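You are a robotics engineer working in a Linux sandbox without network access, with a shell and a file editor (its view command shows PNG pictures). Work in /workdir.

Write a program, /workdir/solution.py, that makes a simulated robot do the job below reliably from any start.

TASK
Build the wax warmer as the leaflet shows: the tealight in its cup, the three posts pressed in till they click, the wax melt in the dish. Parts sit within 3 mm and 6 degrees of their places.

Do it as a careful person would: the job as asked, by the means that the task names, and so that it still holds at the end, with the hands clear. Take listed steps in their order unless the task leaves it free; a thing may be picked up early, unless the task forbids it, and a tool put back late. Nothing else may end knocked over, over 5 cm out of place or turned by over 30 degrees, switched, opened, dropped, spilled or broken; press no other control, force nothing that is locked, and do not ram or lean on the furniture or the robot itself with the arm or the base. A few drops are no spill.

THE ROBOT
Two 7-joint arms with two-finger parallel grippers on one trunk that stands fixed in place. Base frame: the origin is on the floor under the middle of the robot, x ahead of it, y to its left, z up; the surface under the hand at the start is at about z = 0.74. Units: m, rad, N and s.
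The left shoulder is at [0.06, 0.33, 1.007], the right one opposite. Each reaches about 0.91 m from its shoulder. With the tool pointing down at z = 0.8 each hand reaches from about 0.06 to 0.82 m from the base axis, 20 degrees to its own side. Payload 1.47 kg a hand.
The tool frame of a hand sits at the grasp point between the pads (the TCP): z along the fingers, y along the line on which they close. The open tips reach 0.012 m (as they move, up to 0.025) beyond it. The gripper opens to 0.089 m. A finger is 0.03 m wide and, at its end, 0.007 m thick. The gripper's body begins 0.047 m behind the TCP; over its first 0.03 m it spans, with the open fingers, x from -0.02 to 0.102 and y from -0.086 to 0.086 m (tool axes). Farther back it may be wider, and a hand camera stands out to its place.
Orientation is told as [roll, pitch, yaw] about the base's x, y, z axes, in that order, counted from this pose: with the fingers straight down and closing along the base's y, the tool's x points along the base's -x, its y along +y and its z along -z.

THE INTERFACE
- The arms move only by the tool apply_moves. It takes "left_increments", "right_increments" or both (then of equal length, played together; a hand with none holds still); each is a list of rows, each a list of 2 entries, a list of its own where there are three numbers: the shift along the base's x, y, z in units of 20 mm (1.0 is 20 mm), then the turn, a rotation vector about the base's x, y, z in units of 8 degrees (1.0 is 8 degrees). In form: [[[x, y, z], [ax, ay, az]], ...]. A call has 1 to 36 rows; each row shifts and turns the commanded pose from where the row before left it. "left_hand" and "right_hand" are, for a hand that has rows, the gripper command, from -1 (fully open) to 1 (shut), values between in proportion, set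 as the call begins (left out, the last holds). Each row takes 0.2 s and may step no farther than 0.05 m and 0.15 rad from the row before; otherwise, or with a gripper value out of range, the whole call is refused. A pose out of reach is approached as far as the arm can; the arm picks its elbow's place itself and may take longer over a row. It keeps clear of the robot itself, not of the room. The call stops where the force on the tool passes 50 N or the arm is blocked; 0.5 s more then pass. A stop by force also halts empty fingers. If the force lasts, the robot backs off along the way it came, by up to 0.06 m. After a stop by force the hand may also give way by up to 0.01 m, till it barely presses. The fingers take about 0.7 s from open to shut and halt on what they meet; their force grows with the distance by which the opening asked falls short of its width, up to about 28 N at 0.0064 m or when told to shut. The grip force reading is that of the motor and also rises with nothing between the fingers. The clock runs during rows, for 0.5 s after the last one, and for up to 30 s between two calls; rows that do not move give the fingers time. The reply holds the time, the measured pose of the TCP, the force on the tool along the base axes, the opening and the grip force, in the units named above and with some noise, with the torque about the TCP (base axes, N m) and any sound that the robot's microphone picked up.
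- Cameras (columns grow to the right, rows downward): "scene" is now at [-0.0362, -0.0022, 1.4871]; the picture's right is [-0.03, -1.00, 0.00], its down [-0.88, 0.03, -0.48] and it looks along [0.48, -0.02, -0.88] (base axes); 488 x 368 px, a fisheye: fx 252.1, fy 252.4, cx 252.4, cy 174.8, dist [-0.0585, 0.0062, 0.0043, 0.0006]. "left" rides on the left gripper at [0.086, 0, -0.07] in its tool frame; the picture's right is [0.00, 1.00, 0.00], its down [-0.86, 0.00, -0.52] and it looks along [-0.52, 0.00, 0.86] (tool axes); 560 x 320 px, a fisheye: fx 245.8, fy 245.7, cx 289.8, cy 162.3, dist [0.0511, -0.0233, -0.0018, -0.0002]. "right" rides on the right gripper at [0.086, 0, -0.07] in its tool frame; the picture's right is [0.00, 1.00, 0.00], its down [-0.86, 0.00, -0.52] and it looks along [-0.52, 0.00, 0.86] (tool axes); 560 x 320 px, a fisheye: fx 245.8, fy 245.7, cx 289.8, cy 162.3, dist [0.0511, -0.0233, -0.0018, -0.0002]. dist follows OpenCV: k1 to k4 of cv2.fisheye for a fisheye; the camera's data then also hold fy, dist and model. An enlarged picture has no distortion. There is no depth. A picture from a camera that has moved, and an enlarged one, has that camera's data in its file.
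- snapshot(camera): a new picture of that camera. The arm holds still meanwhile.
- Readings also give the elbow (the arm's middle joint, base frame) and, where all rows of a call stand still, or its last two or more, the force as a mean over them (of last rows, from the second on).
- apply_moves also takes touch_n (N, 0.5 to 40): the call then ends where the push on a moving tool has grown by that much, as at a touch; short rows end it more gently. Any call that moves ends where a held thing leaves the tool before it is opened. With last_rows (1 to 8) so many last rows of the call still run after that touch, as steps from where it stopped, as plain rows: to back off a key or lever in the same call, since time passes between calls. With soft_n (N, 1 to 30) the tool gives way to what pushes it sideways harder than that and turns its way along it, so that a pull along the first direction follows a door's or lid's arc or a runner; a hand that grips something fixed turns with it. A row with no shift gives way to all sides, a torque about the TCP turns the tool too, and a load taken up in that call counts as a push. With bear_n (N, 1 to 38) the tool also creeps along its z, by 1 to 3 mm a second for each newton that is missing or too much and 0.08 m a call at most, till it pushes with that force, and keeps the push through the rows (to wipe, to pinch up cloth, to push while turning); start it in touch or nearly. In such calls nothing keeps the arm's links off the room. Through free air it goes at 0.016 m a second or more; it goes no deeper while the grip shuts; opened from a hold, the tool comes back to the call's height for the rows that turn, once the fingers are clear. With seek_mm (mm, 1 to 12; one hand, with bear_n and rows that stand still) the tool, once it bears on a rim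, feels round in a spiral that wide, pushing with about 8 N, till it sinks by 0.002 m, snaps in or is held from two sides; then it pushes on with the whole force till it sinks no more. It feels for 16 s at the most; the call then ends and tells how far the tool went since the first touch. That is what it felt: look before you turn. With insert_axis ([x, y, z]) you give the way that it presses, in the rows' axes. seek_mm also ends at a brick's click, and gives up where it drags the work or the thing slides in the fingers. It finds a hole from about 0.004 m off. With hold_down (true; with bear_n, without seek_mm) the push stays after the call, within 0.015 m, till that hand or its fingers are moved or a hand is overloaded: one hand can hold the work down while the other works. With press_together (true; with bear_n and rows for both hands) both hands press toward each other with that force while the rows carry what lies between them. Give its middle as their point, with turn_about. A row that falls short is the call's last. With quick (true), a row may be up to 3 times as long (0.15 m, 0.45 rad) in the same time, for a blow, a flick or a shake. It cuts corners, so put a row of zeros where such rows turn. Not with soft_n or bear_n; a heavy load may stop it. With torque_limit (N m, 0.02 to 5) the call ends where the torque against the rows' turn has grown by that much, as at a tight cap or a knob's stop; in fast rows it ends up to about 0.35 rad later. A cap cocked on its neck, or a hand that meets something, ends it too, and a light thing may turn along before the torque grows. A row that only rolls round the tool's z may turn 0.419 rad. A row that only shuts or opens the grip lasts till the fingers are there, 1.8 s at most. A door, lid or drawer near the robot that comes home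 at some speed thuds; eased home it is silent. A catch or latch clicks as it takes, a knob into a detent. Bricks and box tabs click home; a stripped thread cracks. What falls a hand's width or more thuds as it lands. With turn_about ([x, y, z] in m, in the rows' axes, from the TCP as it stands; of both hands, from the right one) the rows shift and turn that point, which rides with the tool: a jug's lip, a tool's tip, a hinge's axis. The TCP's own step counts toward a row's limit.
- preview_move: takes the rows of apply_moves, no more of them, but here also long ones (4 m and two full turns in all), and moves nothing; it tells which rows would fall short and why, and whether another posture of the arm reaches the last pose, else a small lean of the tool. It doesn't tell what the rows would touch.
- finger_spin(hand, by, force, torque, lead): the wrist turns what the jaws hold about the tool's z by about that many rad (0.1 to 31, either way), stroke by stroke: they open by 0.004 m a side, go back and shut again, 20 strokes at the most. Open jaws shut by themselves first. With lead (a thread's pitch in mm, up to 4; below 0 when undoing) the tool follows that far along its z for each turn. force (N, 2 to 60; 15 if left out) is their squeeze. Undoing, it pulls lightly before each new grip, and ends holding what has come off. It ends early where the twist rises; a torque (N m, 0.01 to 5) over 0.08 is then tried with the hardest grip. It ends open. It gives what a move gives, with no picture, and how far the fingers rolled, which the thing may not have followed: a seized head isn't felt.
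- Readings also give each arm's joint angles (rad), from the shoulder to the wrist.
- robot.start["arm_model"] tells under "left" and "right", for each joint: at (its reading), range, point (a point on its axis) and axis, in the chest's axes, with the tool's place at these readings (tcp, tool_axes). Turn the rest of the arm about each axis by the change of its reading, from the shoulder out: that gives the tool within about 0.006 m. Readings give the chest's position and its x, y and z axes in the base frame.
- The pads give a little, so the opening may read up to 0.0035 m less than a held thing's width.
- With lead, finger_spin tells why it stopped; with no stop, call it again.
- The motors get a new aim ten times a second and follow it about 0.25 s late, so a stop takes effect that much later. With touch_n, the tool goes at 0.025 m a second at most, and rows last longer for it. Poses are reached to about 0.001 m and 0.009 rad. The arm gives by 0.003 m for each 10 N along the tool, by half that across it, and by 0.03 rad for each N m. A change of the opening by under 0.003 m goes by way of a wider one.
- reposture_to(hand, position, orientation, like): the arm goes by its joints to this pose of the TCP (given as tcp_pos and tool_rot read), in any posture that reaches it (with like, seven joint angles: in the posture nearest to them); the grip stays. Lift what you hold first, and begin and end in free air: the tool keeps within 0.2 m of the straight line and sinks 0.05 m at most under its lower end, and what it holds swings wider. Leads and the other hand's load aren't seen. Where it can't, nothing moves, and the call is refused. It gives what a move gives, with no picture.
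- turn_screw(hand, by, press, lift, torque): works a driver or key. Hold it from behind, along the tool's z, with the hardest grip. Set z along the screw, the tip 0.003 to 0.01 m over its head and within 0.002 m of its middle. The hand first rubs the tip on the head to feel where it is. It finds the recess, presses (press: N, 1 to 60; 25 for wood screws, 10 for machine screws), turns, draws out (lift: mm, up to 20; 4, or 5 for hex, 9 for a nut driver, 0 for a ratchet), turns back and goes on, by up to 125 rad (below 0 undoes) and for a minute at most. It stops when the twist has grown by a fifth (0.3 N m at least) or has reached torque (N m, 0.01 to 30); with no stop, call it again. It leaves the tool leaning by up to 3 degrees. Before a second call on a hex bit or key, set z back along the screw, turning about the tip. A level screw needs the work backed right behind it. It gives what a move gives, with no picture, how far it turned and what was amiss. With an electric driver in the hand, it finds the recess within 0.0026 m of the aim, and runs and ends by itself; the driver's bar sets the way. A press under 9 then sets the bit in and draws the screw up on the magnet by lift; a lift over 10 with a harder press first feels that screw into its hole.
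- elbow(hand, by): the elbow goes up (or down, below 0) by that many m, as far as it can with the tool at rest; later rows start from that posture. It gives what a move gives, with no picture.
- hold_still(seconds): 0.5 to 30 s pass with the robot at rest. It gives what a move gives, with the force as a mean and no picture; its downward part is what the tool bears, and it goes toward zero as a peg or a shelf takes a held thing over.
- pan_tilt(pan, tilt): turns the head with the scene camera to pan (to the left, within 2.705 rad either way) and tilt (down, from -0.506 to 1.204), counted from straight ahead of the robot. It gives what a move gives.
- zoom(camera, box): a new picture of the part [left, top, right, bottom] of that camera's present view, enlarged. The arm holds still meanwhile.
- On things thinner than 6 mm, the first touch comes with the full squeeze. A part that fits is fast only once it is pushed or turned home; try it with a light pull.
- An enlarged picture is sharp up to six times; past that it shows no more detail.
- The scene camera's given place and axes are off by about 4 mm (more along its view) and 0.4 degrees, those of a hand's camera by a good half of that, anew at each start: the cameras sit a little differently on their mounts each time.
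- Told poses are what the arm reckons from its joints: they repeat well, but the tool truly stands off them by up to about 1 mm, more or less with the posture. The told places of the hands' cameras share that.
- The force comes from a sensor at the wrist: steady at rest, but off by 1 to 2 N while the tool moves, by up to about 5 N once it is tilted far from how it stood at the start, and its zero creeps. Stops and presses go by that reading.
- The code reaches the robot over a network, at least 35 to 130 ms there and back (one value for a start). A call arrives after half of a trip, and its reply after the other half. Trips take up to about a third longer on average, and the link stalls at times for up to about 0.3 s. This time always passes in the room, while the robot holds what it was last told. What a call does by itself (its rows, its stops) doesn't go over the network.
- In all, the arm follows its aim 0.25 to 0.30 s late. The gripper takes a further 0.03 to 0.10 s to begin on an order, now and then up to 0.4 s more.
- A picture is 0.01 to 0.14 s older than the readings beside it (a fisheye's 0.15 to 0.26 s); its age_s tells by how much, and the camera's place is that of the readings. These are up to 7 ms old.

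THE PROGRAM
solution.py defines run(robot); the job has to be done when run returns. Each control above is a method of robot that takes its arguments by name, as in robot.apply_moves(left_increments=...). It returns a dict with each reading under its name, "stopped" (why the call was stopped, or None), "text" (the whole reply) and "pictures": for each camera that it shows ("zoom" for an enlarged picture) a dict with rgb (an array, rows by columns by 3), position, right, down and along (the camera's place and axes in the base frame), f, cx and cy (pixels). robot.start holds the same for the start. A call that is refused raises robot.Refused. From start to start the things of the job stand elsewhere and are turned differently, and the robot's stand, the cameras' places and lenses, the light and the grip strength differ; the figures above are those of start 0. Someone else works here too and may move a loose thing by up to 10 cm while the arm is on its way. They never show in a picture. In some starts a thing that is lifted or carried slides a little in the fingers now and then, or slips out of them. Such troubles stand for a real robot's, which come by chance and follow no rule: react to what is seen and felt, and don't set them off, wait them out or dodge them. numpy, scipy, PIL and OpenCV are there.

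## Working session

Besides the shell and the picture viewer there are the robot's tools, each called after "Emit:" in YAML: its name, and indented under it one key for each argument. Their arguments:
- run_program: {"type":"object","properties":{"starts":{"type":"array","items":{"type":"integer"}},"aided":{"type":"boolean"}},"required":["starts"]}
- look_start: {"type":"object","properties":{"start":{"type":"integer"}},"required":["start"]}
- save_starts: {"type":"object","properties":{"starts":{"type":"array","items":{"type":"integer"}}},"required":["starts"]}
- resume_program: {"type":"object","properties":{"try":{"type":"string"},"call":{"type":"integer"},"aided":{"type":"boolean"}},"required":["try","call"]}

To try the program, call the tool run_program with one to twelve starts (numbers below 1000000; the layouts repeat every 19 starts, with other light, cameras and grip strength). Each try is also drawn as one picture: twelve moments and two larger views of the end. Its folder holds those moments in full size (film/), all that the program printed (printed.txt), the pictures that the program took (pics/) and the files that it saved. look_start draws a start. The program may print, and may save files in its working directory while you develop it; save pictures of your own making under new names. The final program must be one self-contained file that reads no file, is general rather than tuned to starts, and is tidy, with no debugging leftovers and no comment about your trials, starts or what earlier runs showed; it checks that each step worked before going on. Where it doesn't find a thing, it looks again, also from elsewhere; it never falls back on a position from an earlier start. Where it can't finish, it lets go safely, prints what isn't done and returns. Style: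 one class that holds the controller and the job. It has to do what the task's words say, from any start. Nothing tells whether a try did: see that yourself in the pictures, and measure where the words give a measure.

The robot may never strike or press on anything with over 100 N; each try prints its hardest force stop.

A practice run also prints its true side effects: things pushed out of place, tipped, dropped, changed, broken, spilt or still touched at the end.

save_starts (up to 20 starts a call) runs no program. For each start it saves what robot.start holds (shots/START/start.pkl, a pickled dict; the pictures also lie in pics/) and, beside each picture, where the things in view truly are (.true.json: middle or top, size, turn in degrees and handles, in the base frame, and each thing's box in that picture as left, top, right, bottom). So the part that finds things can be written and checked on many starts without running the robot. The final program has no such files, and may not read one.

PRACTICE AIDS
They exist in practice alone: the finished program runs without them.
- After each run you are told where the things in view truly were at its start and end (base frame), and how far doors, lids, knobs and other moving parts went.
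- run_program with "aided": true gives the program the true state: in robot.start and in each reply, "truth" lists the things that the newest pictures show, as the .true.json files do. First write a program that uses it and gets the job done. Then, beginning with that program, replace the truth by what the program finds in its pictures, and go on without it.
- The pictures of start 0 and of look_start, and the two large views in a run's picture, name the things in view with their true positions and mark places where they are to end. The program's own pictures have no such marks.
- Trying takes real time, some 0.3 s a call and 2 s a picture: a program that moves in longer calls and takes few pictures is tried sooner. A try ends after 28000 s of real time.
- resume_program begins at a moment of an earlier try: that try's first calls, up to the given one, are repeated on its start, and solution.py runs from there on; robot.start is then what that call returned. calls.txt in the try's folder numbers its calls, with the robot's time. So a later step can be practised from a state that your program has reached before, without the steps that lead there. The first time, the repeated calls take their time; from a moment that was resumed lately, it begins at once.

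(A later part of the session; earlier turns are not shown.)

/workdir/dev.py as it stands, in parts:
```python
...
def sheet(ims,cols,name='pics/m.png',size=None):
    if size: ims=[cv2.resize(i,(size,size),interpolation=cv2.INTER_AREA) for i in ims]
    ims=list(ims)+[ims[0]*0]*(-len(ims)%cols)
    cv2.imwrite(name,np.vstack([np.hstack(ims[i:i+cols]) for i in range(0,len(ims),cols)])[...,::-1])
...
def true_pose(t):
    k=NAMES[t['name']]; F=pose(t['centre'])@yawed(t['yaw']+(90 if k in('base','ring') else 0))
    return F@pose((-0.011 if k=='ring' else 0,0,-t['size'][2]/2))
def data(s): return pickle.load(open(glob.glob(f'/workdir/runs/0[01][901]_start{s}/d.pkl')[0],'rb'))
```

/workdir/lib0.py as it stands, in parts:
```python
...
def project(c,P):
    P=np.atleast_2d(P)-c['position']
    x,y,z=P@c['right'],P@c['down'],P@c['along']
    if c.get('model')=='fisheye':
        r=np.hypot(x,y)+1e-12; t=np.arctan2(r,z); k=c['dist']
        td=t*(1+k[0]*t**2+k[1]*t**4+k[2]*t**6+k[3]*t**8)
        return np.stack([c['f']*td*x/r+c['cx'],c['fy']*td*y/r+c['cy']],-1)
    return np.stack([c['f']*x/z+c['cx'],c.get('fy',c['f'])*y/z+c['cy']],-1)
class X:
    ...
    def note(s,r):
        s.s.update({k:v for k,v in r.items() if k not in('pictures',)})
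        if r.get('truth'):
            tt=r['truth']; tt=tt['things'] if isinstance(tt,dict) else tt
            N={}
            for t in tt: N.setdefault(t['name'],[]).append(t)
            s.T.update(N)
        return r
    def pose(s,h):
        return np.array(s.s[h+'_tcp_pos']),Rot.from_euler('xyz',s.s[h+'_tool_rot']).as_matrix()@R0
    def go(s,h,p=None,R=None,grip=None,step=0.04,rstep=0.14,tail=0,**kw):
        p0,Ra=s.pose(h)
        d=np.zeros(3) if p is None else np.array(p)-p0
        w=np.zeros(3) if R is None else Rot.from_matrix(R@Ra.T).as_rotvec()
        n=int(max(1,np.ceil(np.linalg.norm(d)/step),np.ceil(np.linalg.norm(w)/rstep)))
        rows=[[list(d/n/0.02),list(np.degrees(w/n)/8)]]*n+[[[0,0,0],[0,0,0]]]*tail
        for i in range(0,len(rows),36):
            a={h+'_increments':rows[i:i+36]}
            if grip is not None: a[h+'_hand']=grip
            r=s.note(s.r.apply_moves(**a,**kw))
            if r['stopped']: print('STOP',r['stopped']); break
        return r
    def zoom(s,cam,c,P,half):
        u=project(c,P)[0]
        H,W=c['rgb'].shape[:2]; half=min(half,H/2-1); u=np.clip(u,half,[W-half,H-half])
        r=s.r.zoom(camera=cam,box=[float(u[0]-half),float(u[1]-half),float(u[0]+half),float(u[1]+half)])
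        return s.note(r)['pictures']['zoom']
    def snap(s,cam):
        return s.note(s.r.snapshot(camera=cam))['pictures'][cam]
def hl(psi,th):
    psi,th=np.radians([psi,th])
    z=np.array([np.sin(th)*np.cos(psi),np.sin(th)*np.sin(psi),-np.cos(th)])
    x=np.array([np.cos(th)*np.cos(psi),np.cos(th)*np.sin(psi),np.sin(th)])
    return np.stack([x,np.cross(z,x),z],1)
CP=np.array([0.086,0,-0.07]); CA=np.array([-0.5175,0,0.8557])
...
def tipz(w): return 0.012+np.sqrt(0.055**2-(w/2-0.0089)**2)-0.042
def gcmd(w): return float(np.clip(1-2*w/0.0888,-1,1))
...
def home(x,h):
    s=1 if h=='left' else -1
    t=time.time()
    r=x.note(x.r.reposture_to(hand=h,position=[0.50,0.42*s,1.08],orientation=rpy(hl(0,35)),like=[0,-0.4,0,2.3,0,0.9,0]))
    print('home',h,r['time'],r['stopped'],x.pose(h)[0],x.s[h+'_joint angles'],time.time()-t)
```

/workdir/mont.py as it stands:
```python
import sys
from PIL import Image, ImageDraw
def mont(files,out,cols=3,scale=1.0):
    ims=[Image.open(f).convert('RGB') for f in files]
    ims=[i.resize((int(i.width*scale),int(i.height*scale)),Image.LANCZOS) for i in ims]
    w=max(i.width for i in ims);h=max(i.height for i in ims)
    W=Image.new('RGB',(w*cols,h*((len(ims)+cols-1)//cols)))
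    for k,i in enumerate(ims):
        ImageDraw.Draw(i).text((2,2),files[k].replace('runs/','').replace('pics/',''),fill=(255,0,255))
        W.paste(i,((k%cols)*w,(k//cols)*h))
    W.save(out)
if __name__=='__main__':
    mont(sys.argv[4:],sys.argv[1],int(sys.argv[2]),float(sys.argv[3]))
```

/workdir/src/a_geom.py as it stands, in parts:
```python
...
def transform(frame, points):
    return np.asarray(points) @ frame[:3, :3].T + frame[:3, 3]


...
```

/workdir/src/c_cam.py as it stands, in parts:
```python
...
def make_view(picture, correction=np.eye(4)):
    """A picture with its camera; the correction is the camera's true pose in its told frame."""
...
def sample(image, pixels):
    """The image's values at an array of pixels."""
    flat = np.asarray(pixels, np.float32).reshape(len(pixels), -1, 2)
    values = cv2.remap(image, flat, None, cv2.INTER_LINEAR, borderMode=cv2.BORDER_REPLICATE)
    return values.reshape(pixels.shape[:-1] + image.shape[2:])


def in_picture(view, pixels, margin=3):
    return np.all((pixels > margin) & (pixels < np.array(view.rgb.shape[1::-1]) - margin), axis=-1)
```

```bash
cd /workdir && sed -i "s/^    print('home'.*$/    pass/; s/if r\['stopped'\]: print('STOP',r\['stopped'\]); break/if r['stopped']: break/" lib0.py && cat lib0.py > solution.py && cat >> solution.py <<'E'

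np.set_printoptions(precision=4,suppress=True,linewidth=200)
L=open('log.txt','w')
def log(*a): print(*a,file=L,flush=True)
def run(robot):
    x=X(robot)
    home(x,'left'); home(x,'right')
    x.note(robot.pan_tilt(pan=0,tilt=0.85))
    c=x.snap('scene')
    T={k:[dict(t) for t in v] for k,v in x.T.items()}
    B=np.array(T['warmer base'][0]['centre'])*[1,1,0]
    known=set()
    def st(h,tag,r):
        new=[l for l in r['text'].split('\n') if not l.startswith(('left','right','chest','head','time','stopped'))]
        log(tag,x.pose(h)[0],'F',x.s[h+'_contact_force'],'w',x.s[h+'_grip_width'],(r['stopped'] or '')[:80],new,[k for k in r if not k.startswith(('left','right','chest','head','time','stopped','text','pic','truth'))])
    def pp(h,name,tip,w,z,psi=30,opn=None):
        t=T[name][0]; P=np.array([*t['centre'][:2],t['foot_top_z'][0]]); R=hl(psi,0)
        off=np.array([0,0,tip/1000+tipz(w)])
        x.go(h,P+off+[0,0,0.12],R,grip=gcmd(w+0.016),tail=2)
        x.go(h,P+off,R,step=0.02,tail=2)
        st(h,name+' grip',x.go(h,grip=1,tail=3))
        x.go(h,[P[0],P[1],max(z+off[2]+0.05,0.86)],R,step=0.02)
        x.go(h,B+[0,0,max(z+off[2]+0.05,0.86)],R,step=0.03,tail=2)
        st(h,'above',x.go(h,B+[0,0,z+0.02]+off,R,step=0.02,tail=3))
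        st(h,'touch',x.go(h,B+[0,0,z-0.005]+off,R,step=0.003,touch_n=4,tail=2))
        log(' bottom z',x.pose(h)[0][2]-off[2])
        st(h,'open',x.go(h,grip=gcmd(opn or w+0.008),tail=3))
        x.go(h,x.pose(h)[0]+[0,0,0.1],R,step=0.02)
        home(x,h)
        x.zoom('scene',c,B+[0,0,0.8],40); log(x.T[name])
    pp('right','amber candle cup',8,0.0456,0.766,psi=9)
    pp('right','white tealight',13,0.038,0.769,psi=9)
    h='left'
    yaw=np.radians(T['warmer base'][0]['yaw']+90)
    S=sorted([B+0.044*np.array([np.cos(yaw+a),np.sin(yaw+a),0]) for a in np.radians([0,120,240])],key=lambda p:p[1])
    for k,(t,s) in enumerate(zip(T['brass post'],S)):
        P=np.array([*t['centre'][:2],0.749]); R=hl(-30,0); off=np.array([0,0,0.055+tipz(0.01)])
        x.go(h,P+off+[0,0,0.08],R,grip=gcmd(0.03),tail=2)
        x.go(h,P+off,R,step=0.02,tail=2)
        st(h,'post grip',x.go(h,grip=1,tail=3))
        st(h,'lift',x.go(h,P+off+[0,0,0.12],R,step=0.02,tail=2))
        x.go(h,s+off+[0,0,0.869],R,step=0.03,tail=2)
        st(h,'above',x.go(h,s+off+[0,0,0.785],R,step=0.02,tail=3))
        st(h,'touch',x.go(h,s+off+[0,0,0.755],R,step=0.003,touch_n=3,tail=2))
        st(h,'open',x.go(h,grip=gcmd(0.03),tail=3))
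        top=s+[0,0,0.857+tipz(0)]
        x.go(h,top+[0,0,0.01],R,step=0.02,tail=2)
        x.go(h,grip=1,tail=3)
        st(h,'touch top',x.go(h,top-[0,0,0.01],R,step=0.003,touch_n=3,tail=2))
        if k==0:
            for i in range(20):
                r=x.go(h,x.pose(h)[0]+[0,0,-0.001],tail=2); st(h,f' push top {x.pose(h)[0][2]-tipz(0):.4f}',r)
                if abs(x.s[h+'_contact_force'][2])>42: break
        else:
            for f in ((20,30,38) if k==1 else (38,)):
                r=x.go(h,tail=6,bear_n=f); st(h,f' bear {f} top {x.pose(h)[0][2]-tipz(0):.4f}',r)
        x.go(h,top+[0,0,0.03],R,step=0.02)
        x.zoom('scene',c,B+[0,0,0.8],40); log([(t['centre'],t['foot_top_z']) for t in x.T['brass post']])
    home(x,h)
E
```

```text
(no output)
```

Emit:
run_program:
  starts: [17]
  aided: true

```text
start 17: the program ran to its end; ended at 152 s after 90 calls; force stops 0; side effects: none; picture: runs/013_start17/film.png
truly, at the start (base frame, m): warmer base middle [0.497, 0.019, 0.76], turned 9.0 degrees; amber candle cup middle [0.556, -0.23, 0.756], turned 118.0 degrees; white tealight middle [0.385, -0.124, 0.752], turned 158.0 degrees; three-armed ring middle [0.666, -0.024, 0.745], turned -4.0 degrees; melt dish middle [0.66, -0.327, 0.761], turned 138.0 degrees; flower wax melt middle [0.6, -0.11, 0.749], turned -130.0 degrees; brass post middle [0.637, 0.265, 0.794], turned 90.0 degrees; brass post middle [0.637, 0.205, 0.794], turned 90.0 degrees; brass post middle [0.637, 0.145, 0.794], turned 90.0 degrees; dish board middle [0.584, -0.247, 0.744], turned -96.0 degrees; post board middle [0.575, 0.205, 0.754], turned -90.0 degrees; teal t-shirt middle [0.573, 0.534, 0.79], its own corners (two of the hem, then the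 upper outer ends) [[0.672, 0.491, 0.746], [0.64, 0.51, 0.745], [0.67, 0.574, 0.775], [0.67, 0.559, 0.748]], the middle of its top edge [0.514, 0.556, 0.822], 12% lying open
truly, at the end (base frame, m): warmer base middle [0.498, 0.018, 0.76], turned 11.0 degrees; amber candle cup middle [0.498, 0.019, 0.773], turned 120.0 degrees; white tealight middle [0.499, 0.018, 0.782], turned 160.0 degrees; three-armed ring middle [0.666, -0.024, 0.745], turned -4.0 degrees; melt dish middle [0.66, -0.327, 0.761], turned 138.0 degrees; flower wax melt middle [0.6, -0.11, 0.749], turned -130.0 degrees; brass post middle [0.465, -0.011, 0.812], turned 77.0 degrees; brass post middle [0.54, 0.003, 0.812], turned 106.0 degrees; brass post middle [0.49, 0.061, 0.812], turned 101.0 degrees; teal t-shirt middle [0.573, 0.534, 0.79], its own corners (two of the hem, then the upper outer ends) [[0.672, 0.491, 0.746], [0.64, 0.51, 0.745], [0.67, 0.574, 0.775], [0.67, 0.559, 0.748]], the middle of its top edge [0.514, 0.556, 0.822], 12% lying open; washing basket middle [0.57, 0.54, 0.782], turned -90.0 degrees; folded teal t-shirt middle [0.629, -0.579, 0.769], turned -89.0 degrees; dish board middle [0.584, -0.247, 0.744], turned -96.0 degrees; folded teal t-shirt middle [0.646, -0.574, 0.749], turned -91.0 degrees; post board middle [0.575, 0.205, 0.754], turned -90.0 degrees
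```

```bash
cd /workdir && cut -c1-330 runs/013_start17/log.txt
```

```text
amber candle cup grip [ 0.5555 -0.2295  0.7806] F [0.1, 0.2, 0.1] w 0.0461  [] []
above [0.4975 0.019  0.8168] F [-0.1, 0.2, 0.1] w 0.0461  [] []
touch [0.4966 0.0193 0.7976] F [0.1, 0.4, 0.5] w 0.0461 stopped in row 9 (right hand): the force on the tool changed by as much as was a [] []
 bottom z 0.7663854343248017
open [0.4966 0.0193 0.7977] F [-0.1, 0.4, 0.4] w 0.054  [] []
[{'name': 'amber candle cup', 'centre': [0.497, 0.019, 0.773], 'size': [0.046, 0.046, 0.015], 'yaw': 118.0, 'tilt': 0, 'foot_top_z': [0.766, 0.781]}]
white tealight grip [ 0.3842 -0.1239  0.7773] F [0.3, 0.1, -0.2] w 0.0377  [] []
above [0.4968 0.0184 0.8259] F [0.1, 0.2, -0.1] w 0.0377  [] []
touch [0.4973 0.0192 0.8074] F [0.1, 0.1, 0.2] w 0.0377 stopped in row 9 (right hand): the force on the tool changed by as much as was a [] []
 bottom z 0.7703353165180818
open [0.4963 0.0193 0.8075] F [0.3, 0.2, 0.1] w 0.0463  [] []
[{'name': 'white tealight', 'centre': [0.498, 0.019, 0.782], 'size': [0.038, 0.038, 0.025], 'yaw': 158.0, 'tilt': 0, 'foot_top_z': [0.77, 0.795]}]
post grip [0.6367 0.2655 0.8294] F [-0.1, 0.1, -0.4] w 0.0101  [] []
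lift [0.6371 0.2654 0.9486] F [-0.2, 0.3, -0.8] w 0.0101  [] []
above [ 0.4628 -0.0089  0.8648] F [-0.2, 0.5, -0.9] w 0.0096  [] []
touch [ 0.4624 -0.0092  0.8465] F [-1.0, 0.3, -2.1] w 0.0096 stopped in row 8 (left hand): the force on the tool changed by as much as was as ['heard: snap'] ['heard']
open [ 0.463  -0.0083  0.8471] F [-0.3, 0.3, -0.4] w 0.0295  [] []
touch top [ 0.4625 -0.0096  0.8814] F [-0.3, 0.3, 0.2] w 0.0 stopped in row 6 (left hand): the force on the tool changed by as much as was as [] []
 push top 0.8572 [ 0.4627 -0.009   0.8815] F [-0.2, 0.5, 2.2] w 0.0  [] []
 push top 0.8572 [ 0.4628 -0.009   0.8815] F [-1.1, 1.0, 4.0] w 0.0  [] []
 push top 0.8571 [ 0.4629 -0.0091  0.8814] F [-2.0, 1.7, 5.9] w 0.0  [] []
 push top 0.8571 [ 0.4629 -0.0091  0.8814] F [-2.6, 2.4, 7.6] w 0.0  [] []
 push top 0.8570 [ 0.4631 -0.0093  0.8813] F [-3.1, 2.9, 9.5] w 0.0  [] []
 push top 0.8570 [ 0.463  -0.0093  0.8813] F [-2.5, 3.2, 10.2] w 0.0  [] []
 push top 0.8570 [ 0.4631 -0.0094  0.8813] F [-3.1, 3.8, 11.9] w 0.0  [] []
 push top 0.8570 [ 0.4631 -0.0094  0.8813] F [-3.9, 4.4, 13.7] w 0.0  [] []
 push top 0.8568 [ 0.4632 -0.0094  0.8811] F [-4.4, 4.9, 15.3] w 0.0  [] []
 push top 0.8568 [ 0.4632 -0.0093  0.8811] F [-4.8, 4.3, 16.6] w 0.0  [] []
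 push top 0.8568 [ 0.4632 -0.0093  0.8811] F [-4.8, 4.1, 16.7] w 0.0  [] []
 push top 0.8568 [ 0.4633 -0.0093  0.8811] F [-5.6, 4.8, 18.4] w 0.0  [] []
 push top 0.8568 [ 0.4633 -0.0094  0.8811] F [-6.2, 5.5, 20.2] w 0.0  [] []
 push top 0.8567 [ 0.4635 -0.0095  0.881 ] F [-6.7, 6.0, 21.7] w 0.0  [] []
 push top 0.8567 [ 0.4637 -0.0098  0.881 ] F [-7.2, 6.3, 23.3] w 0.0  [] []
 push top 0.8568 [ 0.464  -0.0101  0.8811] F [-7.9, 7.0, 24.8] w 0.0  [] []
 push top 0.8567 [ 0.4639 -0.0103  0.881 ] F [-7.4, 7.4, 26.3] w 0.0  [] []
 push top 0.8567 [ 0.4642 -0.0102  0.881 ] F [-9.0, 7.2, 28.1] w 0.0  [] []
 push top 0.8568 [ 0.4641 -0.0106  0.8811] F [-8.7, 8.3, 29.8] w 0.0  [] []
 push top 0.8568 [ 0.4641 -0.0106  0.8811] F [-8.6, 7.6, 30.8] w 0.0  [] []
[([0.463, -0.01, 0.812], [0.766, 0.857]), ([0.637, 0.205, 0.794], [0.749, 0.84]), ([0.637, 0.145, 0.794], [0.749, 0.84])]
post grip [0.6378 0.2044 0.8292] F [-0.1, 0.3, -0.2] w 0.0101  [] []
lift [0.6367 0.2047 0.949 ] F [-0.4, 0.4, -1.2] w 0.0096  [] []
above [0.5385 0.0038 0.8648] F [-0.2, 0.5, -1.0] w 0.0096  [] []
touch [0.5391 0.0027 0.8467] F [0.5, -0.1, -2.5] w 0.0096 stopped in row 8 (left hand): the force on the tool changed by as much as was as ['heard: snap'] ['heard']
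open [0.5378 0.0026 0.8466] F [-0.1, 0.5, -0.5] w 0.0295  [] []
touch top [0.5388 0.003  0.8816] F [-0.3, 0.7, 0.1] w 0.0 stopped in row 6 (left hand): the force on the tool changed by as much as was as [] []
 bear 20 top 0.8561 [0.5435 0.0012 0.8804] F [0.6, 1.9, 19.1] w 0.0  [] []
 bear 30 top 0.8554 [0.5458 0.0005 0.8797] F [-0.5, 3.9, 30.7] w 0.0  [] []
 bear 38 top 0.8553 [0.5462 0.0002 0.8796] F [-3.3, 4.9, 37.9] w 0.0  [] []
[([0.463, -0.01, 0.812], [0.766, 0.857]), ([0.538, 0.003, 0.812], [0.766, 0.857]), ([0.637, 0.145, 0.794], [0.749, 0.84])]
post grip [0.6361 0.1452 0.8294] F [-0.1, 1.1, -0.5] w 0.0101  [] []
lift [0.6378 0.1454 0.9484] F [-0.3, 0.5, -1.1] w 0.0101  [] []
above [0.4898 0.0628 0.8653] F [-0.1, 0.6, -1.0] w 0.0101  [] []
touch [0.4896 0.0626 0.858 ] F [-0.4, -0.3, -1.0] w 0.0101 stopped in row 5 (left hand): the force on the tool changed by as much as was as [] []
open [0.4907 0.0626 0.8582] F [-0.2, 0.7, -0.4] w 0.0295  [] []
touch top [0.4896 0.0624 0.8816] F [-0.2, 0.6, 0.5] w 0.0 stopped in row 6 (left hand): the force on the tool changed by as much as was as ['heard: snap'] ['heard']
 bear 38 top 0.8564 [0.4921 0.061  0.8807] F [-13.4, 8.8, 38.0] w 0.0  [] []
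[([0.465, -0.011, 0.812], [0.766, 0.857]), ([0.54, 0.003, 0.812], [0.766, 0.857]), ([0.49, 0.061, 0.812], [0.766, 0.857])]
```

```bash
cd /workdir && grep -c snap runs/012_start17/calls.txt; tail -3 runs/013_start17/calls.txt | cut -c1-200; cat lib0.py > solution.py && cat >> solution.py <<'E'

np.set_printoptions(precision=4,suppress=True,linewidth=200)
L=open('log.txt','w')
def log(*a): print(*a,file=L,flush=True)
def run(robot):
    x=X(robot)
    c=x.snap('scene')
    T={k:[dict(t) for t in v] for k,v in x.T.items()}
    B=np.array(T['warmer base'][0]['centre'])*[1,1,0]
    def st(h,tag,r):
        log(tag,x.pose(h)[0],'F',x.s[h+'_contact_force'],'w',x.s[h+'_grip_width'],(r['stopped'] or '')[:60],repr(r.get('heard')))
    def pp(h,name,tip,w,z,psi,psi2,dx=0,dc=0,opn=0.008):
        t=T[name][0]; R=hl(psi,0); P=np.array([*t['centre'][:2],t['foot_top_z'][0]])+R[:,0]*dc
        if 'ring' in name: a=np.radians(t['yaw']+90); P-=0.011*np.array([np.cos(a),np.sin(a),0])
        off=np.array([0,0,tip/1000+tipz(w)])+R[:,0]*dx
        x.go(h,P+off+[0,0,0.15],R,grip=gcmd(w+0.016),tail=2)
        x.go(h,P+off,R,step=0.02,tail=2)
        st(h,name+' grip',x.go(h,grip=1,tail=3))
        x.go(h,[P[0],P[1],max(z+off[2]+0.05,0.86)],R,step=0.02)
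        R=hl(psi2,0); off=np.array([0,0,tip/1000+tipz(w)])+R[:,0]*dx
        x.go(h,B+off+[0,0,z+0.05],R,step=0.03,tail=2)
        st(h,'above',x.go(h,B+[0,0,z+0.022]+off,R,step=0.02,tail=3))
        x.zoom(h,cam_now2(x,h),B+[0,0,z],110)
        st(h,'touch',x.go(h,B+[0,0,z-0.005]+off,R,step=0.002,touch_n=4,tail=2))
        log(' bottom z',x.pose(h)[0][2]-off[2])
        x.zoom(h,cam_now2(x,h),B+[0,0,z],110)
        st(h,'open',x.go(h,grip=gcmd(w+opn),tail=3))
        x.go(h,x.pose(h)[0]+[0,0,0.05],R,step=0.02,tail=2)
        x.zoom(h,cam_now2(x,h),B+[0,0,z],80)
        home(x,h)
        x.zoom('scene',c,B+[0,0,0.8],40); log(x.T[name])
    c0=x.snap('right')
    def cam_now2(x,h):
        p,R=x.pose(h); c=dict(c0)
        c.update(position=p+R@CP,right=R[:,1],along=R@CA,down=np.cross(R@CA,R[:,1])); return c
    pp('right','three-armed ring',2.5,0.055,0.844,86-120,101-120,dx=0.007)
    pp('right','melt dish',14,0.058,0.847,10,10)
    pp('right','flower wax melt',7,0.034,0.858,5,5)
E
```

```text
1
88 149.9 s apply_moves
89 149.9 s zoom
90 151.6 s reposture_to
```

Emit:
resume_program:
  try: "013_start17"
  call: 90
  aided: true

```text
start 17: the program ran to its end; ended at 221 s after 44 calls; force stops 0; side effects: none; picture: runs/014_start17/film.png
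truly, at the start (base frame, m): warmer base middle [0.497, 0.019, 0.76], turned 9.0 degrees; amber candle cup middle [0.556, -0.23, 0.756], turned 118.0 degrees; white tealight middle [0.385, -0.124, 0.752], turned 158.0 degrees; three-armed ring middle [0.666, -0.024, 0.745], turned -4.0 degrees; melt dish middle [0.66, -0.327, 0.761], turned 138.0 degrees; flower wax melt middle [0.6, -0.11, 0.749], turned -130.0 degrees; brass post middle [0.637, 0.265, 0.794], turned 90.0 degrees; brass post middle [0.637, 0.205, 0.794], turned 90.0 degrees; brass post middle [0.637, 0.145, 0.794], turned 90.0 degrees; dish board middle [0.584, -0.247, 0.744], turned -96.0 degrees; post board middle [0.575, 0.205, 0.754], turned -90.0 degrees; teal t-shirt middle [0.573, 0.534, 0.79], its own corners (two of the hem, then the upper outer ends) [[0.672, 0.491, 0.746], [0.64, 0.51, 0.745], [0.67, 0.574, 0.775], [0.67, 0.559, 0.748]], the middle of its top edge [0.514, 0.556, 0.822], 12% lying open
truly, at the end (base frame, m): warmer base middle [0.498, 0.018, 0.76], turned 11.0 degrees; amber candle cup middle [0.498, 0.019, 0.773], turned 120.0 degrees; white tealight middle [0.499, 0.018, 0.782], turned 160.0 degrees; three-armed ring middle [0.496, 0.029, 0.849], turned 11.0 degrees; melt dish middle [0.499, 0.019, 0.859], turned 137.0 degrees; flower wax melt middle [0.498, 0.019, 0.867], turned -130.0 degrees; brass post middle [0.465, -0.011, 0.812], turned 77.0 degrees; brass post middle [0.54, 0.003, 0.812], turned 106.0 degrees; brass post middle [0.49, 0.061, 0.812], turned 101.0 degrees; teal t-shirt middle [0.573, 0.534, 0.79], its own corners (two of the hem, then the upper outer ends) [[0.672, 0.491, 0.746], [0.64, 0.51, 0.745], [0.67, 0.574, 0.775], [0.67, 0.559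, 0.748]], the middle of its top edge [0.514, 0.556, 0.822], 12% lying open; washing basket middle [0.57, 0.54, 0.782], turned -90.0 degrees; folded teal t-shirt middle [0.629, -0.579, 0.769], turned -89.0 degrees; dish board middle [0.584, -0.247, 0.744], turned -96.0 degrees; folded teal t-shirt middle [0.646, -0.574, 0.749], turned -91.0 degrees; post board middle [0.575, 0.205, 0.754], turned -90.0 degrees
```

```bash
cd /workdir && cut -c1-250 runs/014_start17/log.txt; grep snap runs/013_start17/calls.txt | head; ls runs/014_start17/pics | grep png; python mont.py pics/m.png 4 0.65 $(ls runs/014_start17/pics/*zoom*.png)
```

```text
three-armed ring grip [ 0.671  -0.0391  0.7646] F [-0.2, 0.5, 0.1] w 0.0545  None
above [0.5048 0.0166 0.8906] F [-0.1, 0.1, -0.3] w 0.0545  None
touch [0.505  0.0158 0.8686] F [0.0, 0.1, 0.2] w 0.0545 stopped in row 14 (right hand): the force on the tool change None
 bottom z 0.8443405564172103
open [0.5049 0.015  0.8684] F [-0.1, 0.3, 0.0] w 0.0629  None
[{'name': 'three-armed ring', 'centre': [0.496, 0.029, 0.849], 'size': [0.092, 0.082, 0.01], 'yaw': 11.0, 'tilt': 0, 'foot_top_z': [0.844, 0.854]}]
melt dish grip [ 0.6603 -0.3267  0.7846] F [-0.1, 0.6, 0.0] w 0.0576  None
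above [0.4981 0.0185 0.9042] F [-0.1, 0.3, -0.7] w 0.0576  None
touch [0.499  0.0186 0.8827] F [0.0, 0.4, 0.1] w 0.0576 stopped in row 14 (right hand): the force on the tool change None
 bottom z 0.847504394719859
open [0.498  0.0176 0.8827] F [-0.1, 0.2, -0.1] w 0.0655  None
[{'name': 'melt dish', 'centre': [0.499, 0.019, 0.859], 'size': [0.058, 0.058, 0.024], 'yaw': 137.0, 'tilt': 0, 'foot_top_z': [0.847, 0.871]}]
flower wax melt grip [ 0.5992 -0.1101  0.7712] F [-0.3, 0.3, 0.1] w 0.0329  None
above [0.4975 0.0181 0.9118] F [0.0, 0.4, -0.1] w 0.0329  None
touch [0.4979 0.0182 0.8959] F [-0.2, 0.4, 0.7] w 0.0329 stopped in row 11 (right hand): the force on the tool change None
 bottom z 0.8644997242654047
open [0.4978 0.0182 0.8959] F [-0.1, 0.3, 0.0] w 0.0415  None
[{'name': 'flower wax melt', 'centre': [0.498, 0.019, 0.867], 'size': [0.034, 0.034, 0.018], 'yaw': -130.0, 'tilt': 0, 'foot_top_z': [0.858, 0.877]}]
4 7.9 s snapshot
115_scene.png
116_right.png
124_zoom.png
127_zoom.png
130_zoom.png
132_zoom.png
140_zoom.png
143_zoom.png
146_zoom.png
148_zoom.png
156_zoom.png
158_zoom.png
162_zoom.png
164_zoom.png
```

View /workdir/pics/m.png

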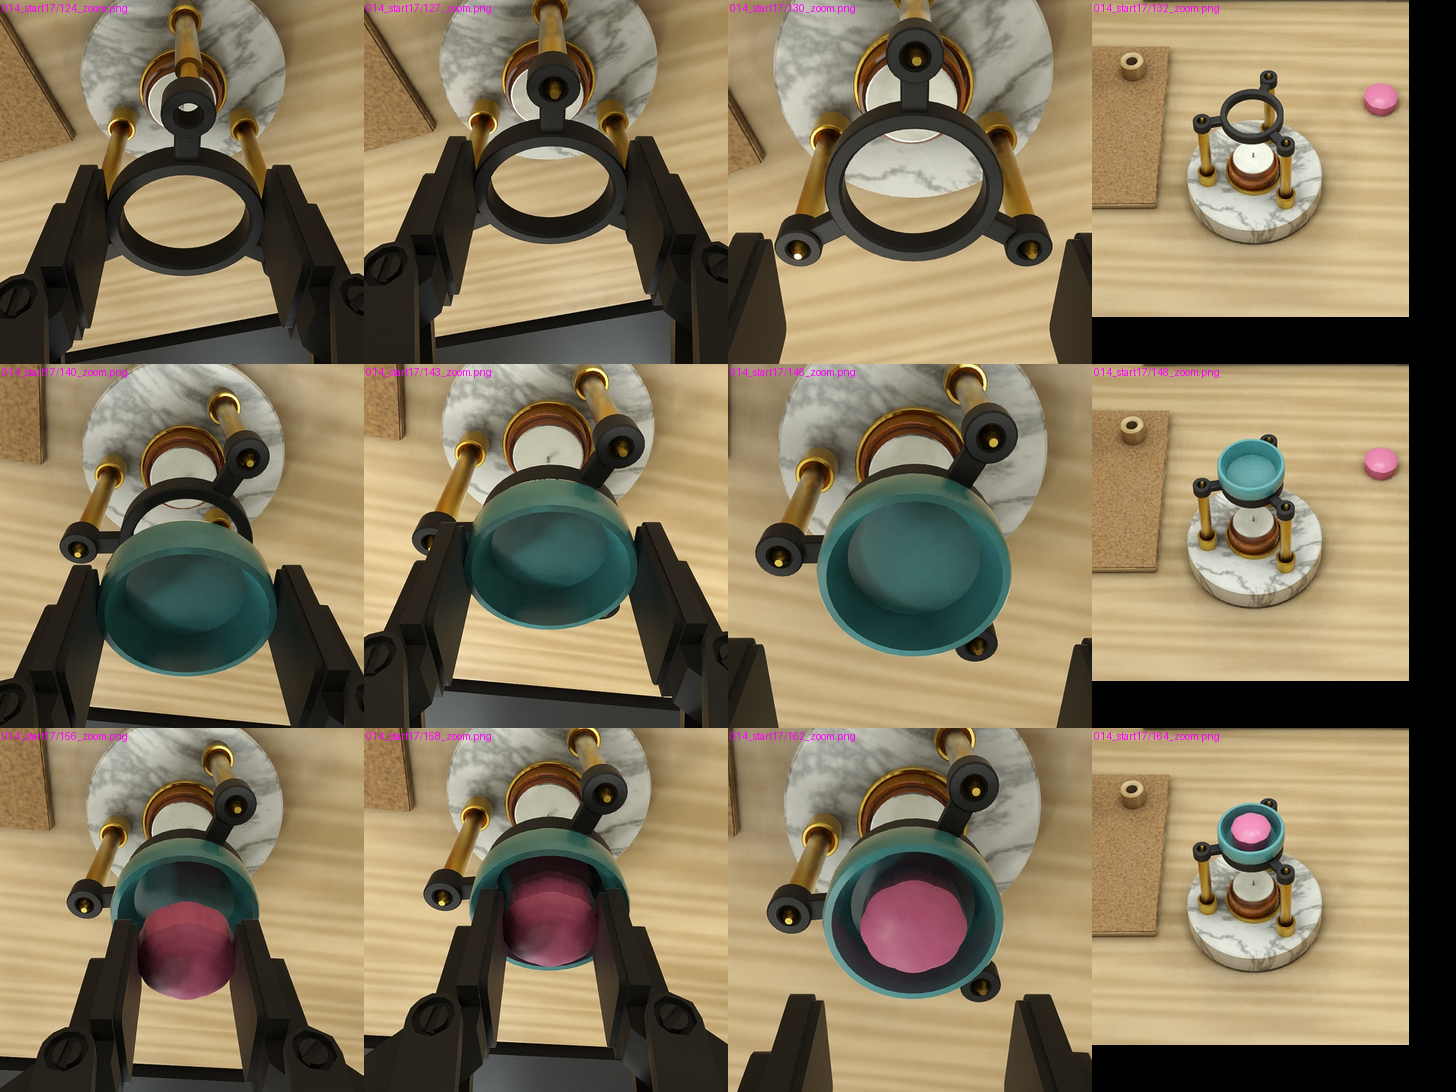

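```bash
cd /workdir
cat > t2.py <<'E'
from dev import *
CELL=0.002
X,Y=np.meshgrid(np.arange(0.22,1.06,CELL),np.arange(-0.7,0.7,CELL),indexing='ij')
def top(views,z):
    out=np.zeros(X.shape+(3,),np.float32)
    P=np.stack([X,Y,X*0+z],-1)
    for v in views:
        px=project(v,P); ok=in_picture(v,px); out[ok]=sample(v.rgb,px)[ok]
    return out
if __name__=='__main__':
    ims=[]
    for s in (0,2,4,12,14,16):
        D=data(s); V=[make_view(p) for p in [D['scene']]+D['tiles']]
        ims.append(top(V,0.745)[::-1,::-1].astype(np.uint8))
    sheet(ims,2)
E
python t2.py
```

```text
(no output)
```

View /workdir/pics/m.png

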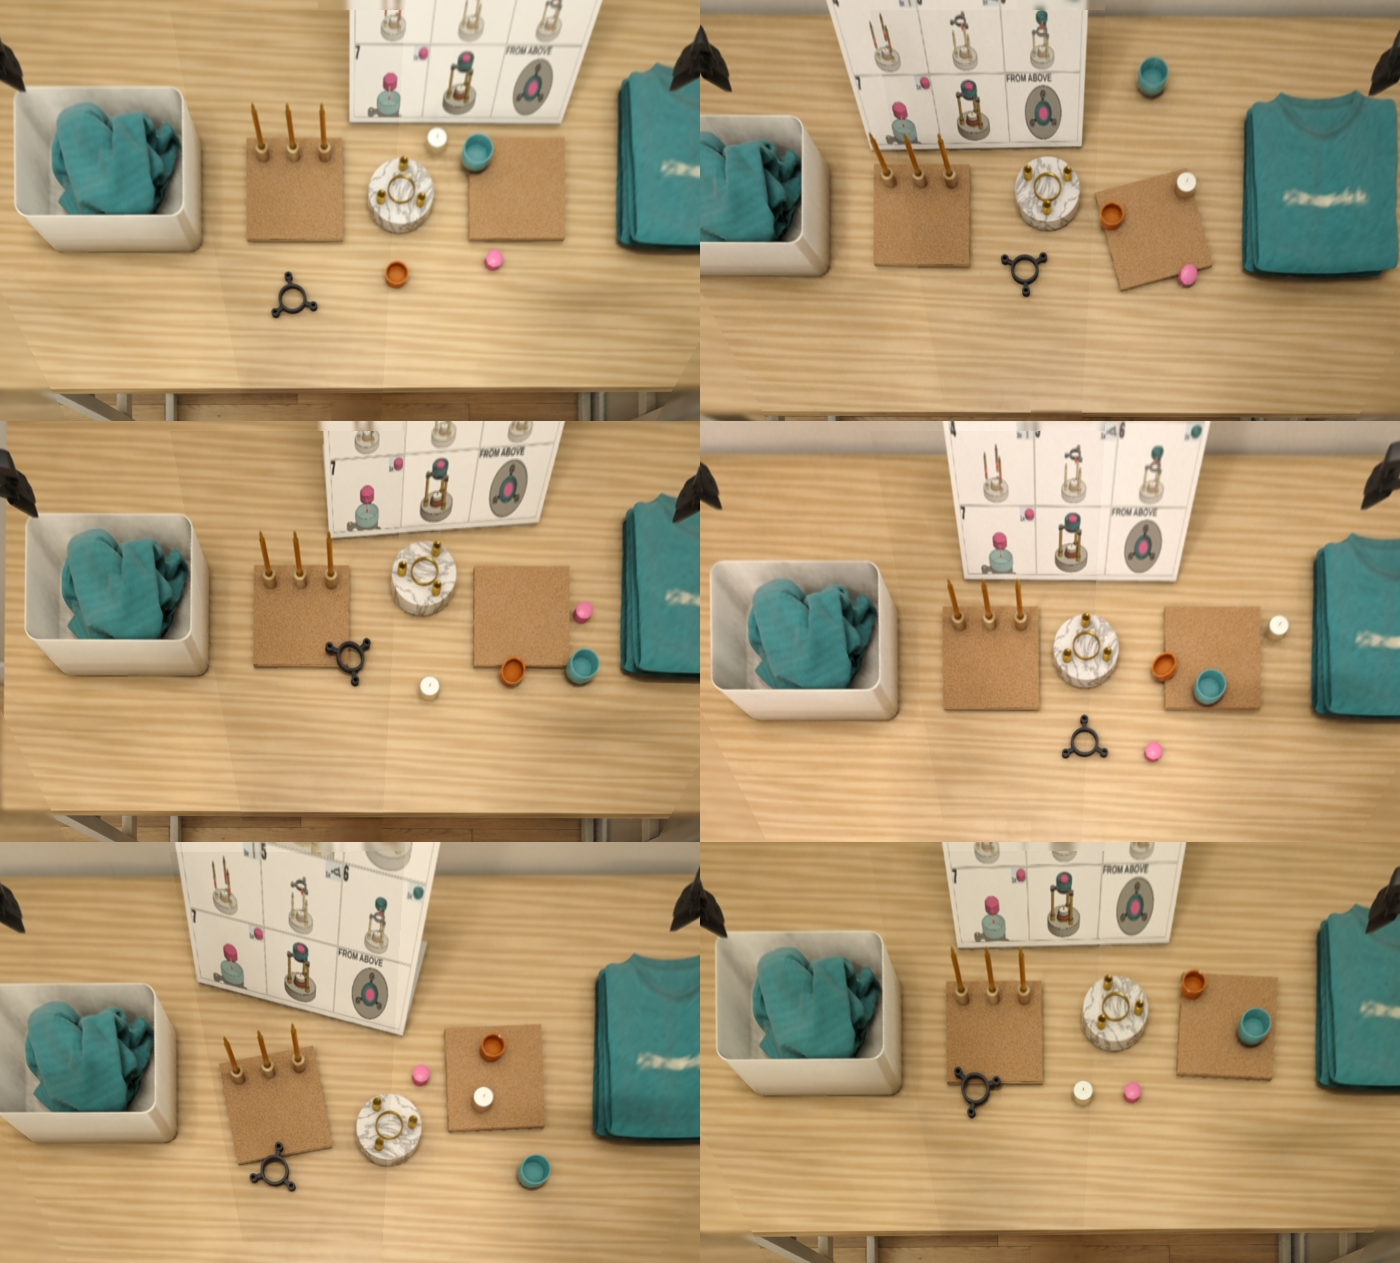

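```bash
cd /workdir && cat > t3.py <<'E'
from t2 import *
def feat(c):
    l=np.log(c+12); return np.stack([l[...,0]-l[...,1],l[...,1]-l[...,2],l.mean(-1)],-1)
R={}
for s in range(19):
    D=data(s); V=[make_view(p) for p in D['tiles']]; T=D['T']
    M=top(V,0.745); w=np.median(feat(M[40:300,150:550]).reshape(-1,3),0); R.setdefault('wood',[]).append(w)
    def at(P):
        P=np.array(P,float).reshape(-1,3)
        for v in V:
            px=project(v,P)
            if in_picture(v,px).all(): return feat(sample(v.rgb,px))
    def disc(c,r,z):
        g=np.random.default_rng(0).uniform(-r,r,(200,2)); g=g[np.hypot(*g.T)<r]
        return np.c_[g+c[:2],np.full(len(g),c[2]+z)]
    for n,r,z in [('warmer base',.058,.006),('amber candle cup',.02,0),('white tealight',.015,.006),('melt dish',.026,0),('flower wax melt',.015,0),('dish board',.08,.005),('brass post',.003,.01)]:
        f=at(disc(T[n][0]['centre'],r,z))-w*[1,1,1]
        R.setdefault(n,[]).append(np.r_[np.median(f,0),(np.percentile(f,84,0)-np.percentile(f,16,0))/2])
    F=true_pose(T['three-armed ring'][0]); a=np.linspace(0,6.28,40)
    f=at(transform(F,np.c_[.025*np.cos(a),.025*np.sin(a),a*0+.005]))-w; R.setdefault('ring',[]).append(np.median(f,0))
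    for h in('left','right'):
        st=pickle.load(open(f'shots/{s}/start.pkl','rb'))['pictures'][h]['rgb'].astype(float)
        f=feat(st).reshape(-1,3); f=f[(abs(f[:,0]-.18)<.12)&(abs(f[:,1]-.35)<.17)&(f[:,2]>4.7)]
        R.setdefault('wood'+h,[]).append(np.median(f,0))
for k,v in R.items(): print(k,np.mean(v,0).round(2),np.std(v,0).round(3)[:3],np.ptp(v,0).round(2)[:3])
E
python t3.py
```

```text
wood [0.17 0.31 5.13] [0.021 0.018 0.065] [0.08 0.06 0.33]
warmer base [-0.12 -0.22  0.12  0.06  0.16  0.26] [0.003 0.005 0.019] [0.01 0.02 0.07]
amber candle cup [ 0.4   0.56 -0.63  0.09  0.18  0.24] [0.138 0.222 0.259] [0.66 1.16 1.23]
white tealight [-0.14 -0.22  0.35  0.04  0.06  0.15] [0.013 0.013 0.046] [0.06 0.07 0.2 ]
melt dish [-0.63 -0.28 -0.36  0.15  0.04  0.15] [0.048 0.007 0.055] [0.2  0.03 0.23]
flower wax melt [ 0.37 -0.48  0.03  0.09  0.09  0.16] [0.025 0.023 0.094] [0.1  0.09 0.44]
dish board [ 0.09  0.08 -0.22  0.04  0.04  0.06] [0.002 0.004 0.023] [0.01 0.01 0.08]
brass post [ 0.2   0.5  -0.55  0.08  0.24  0.22] [0.145 0.416 0.396] [0.4  1.19 1.08]
ring [ 0.   -0.05 -0.78] [0.049 0.068 0.284] [0.21 0.26 1.25]
woodleft [0.18 0.3  5.12] [0.021 0.016 0.083] [0.08 0.06 0.33]
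woodright [0.17 0.31 5.08] [0.021 0.019 0.055] [0.09 0.07 0.28]
```

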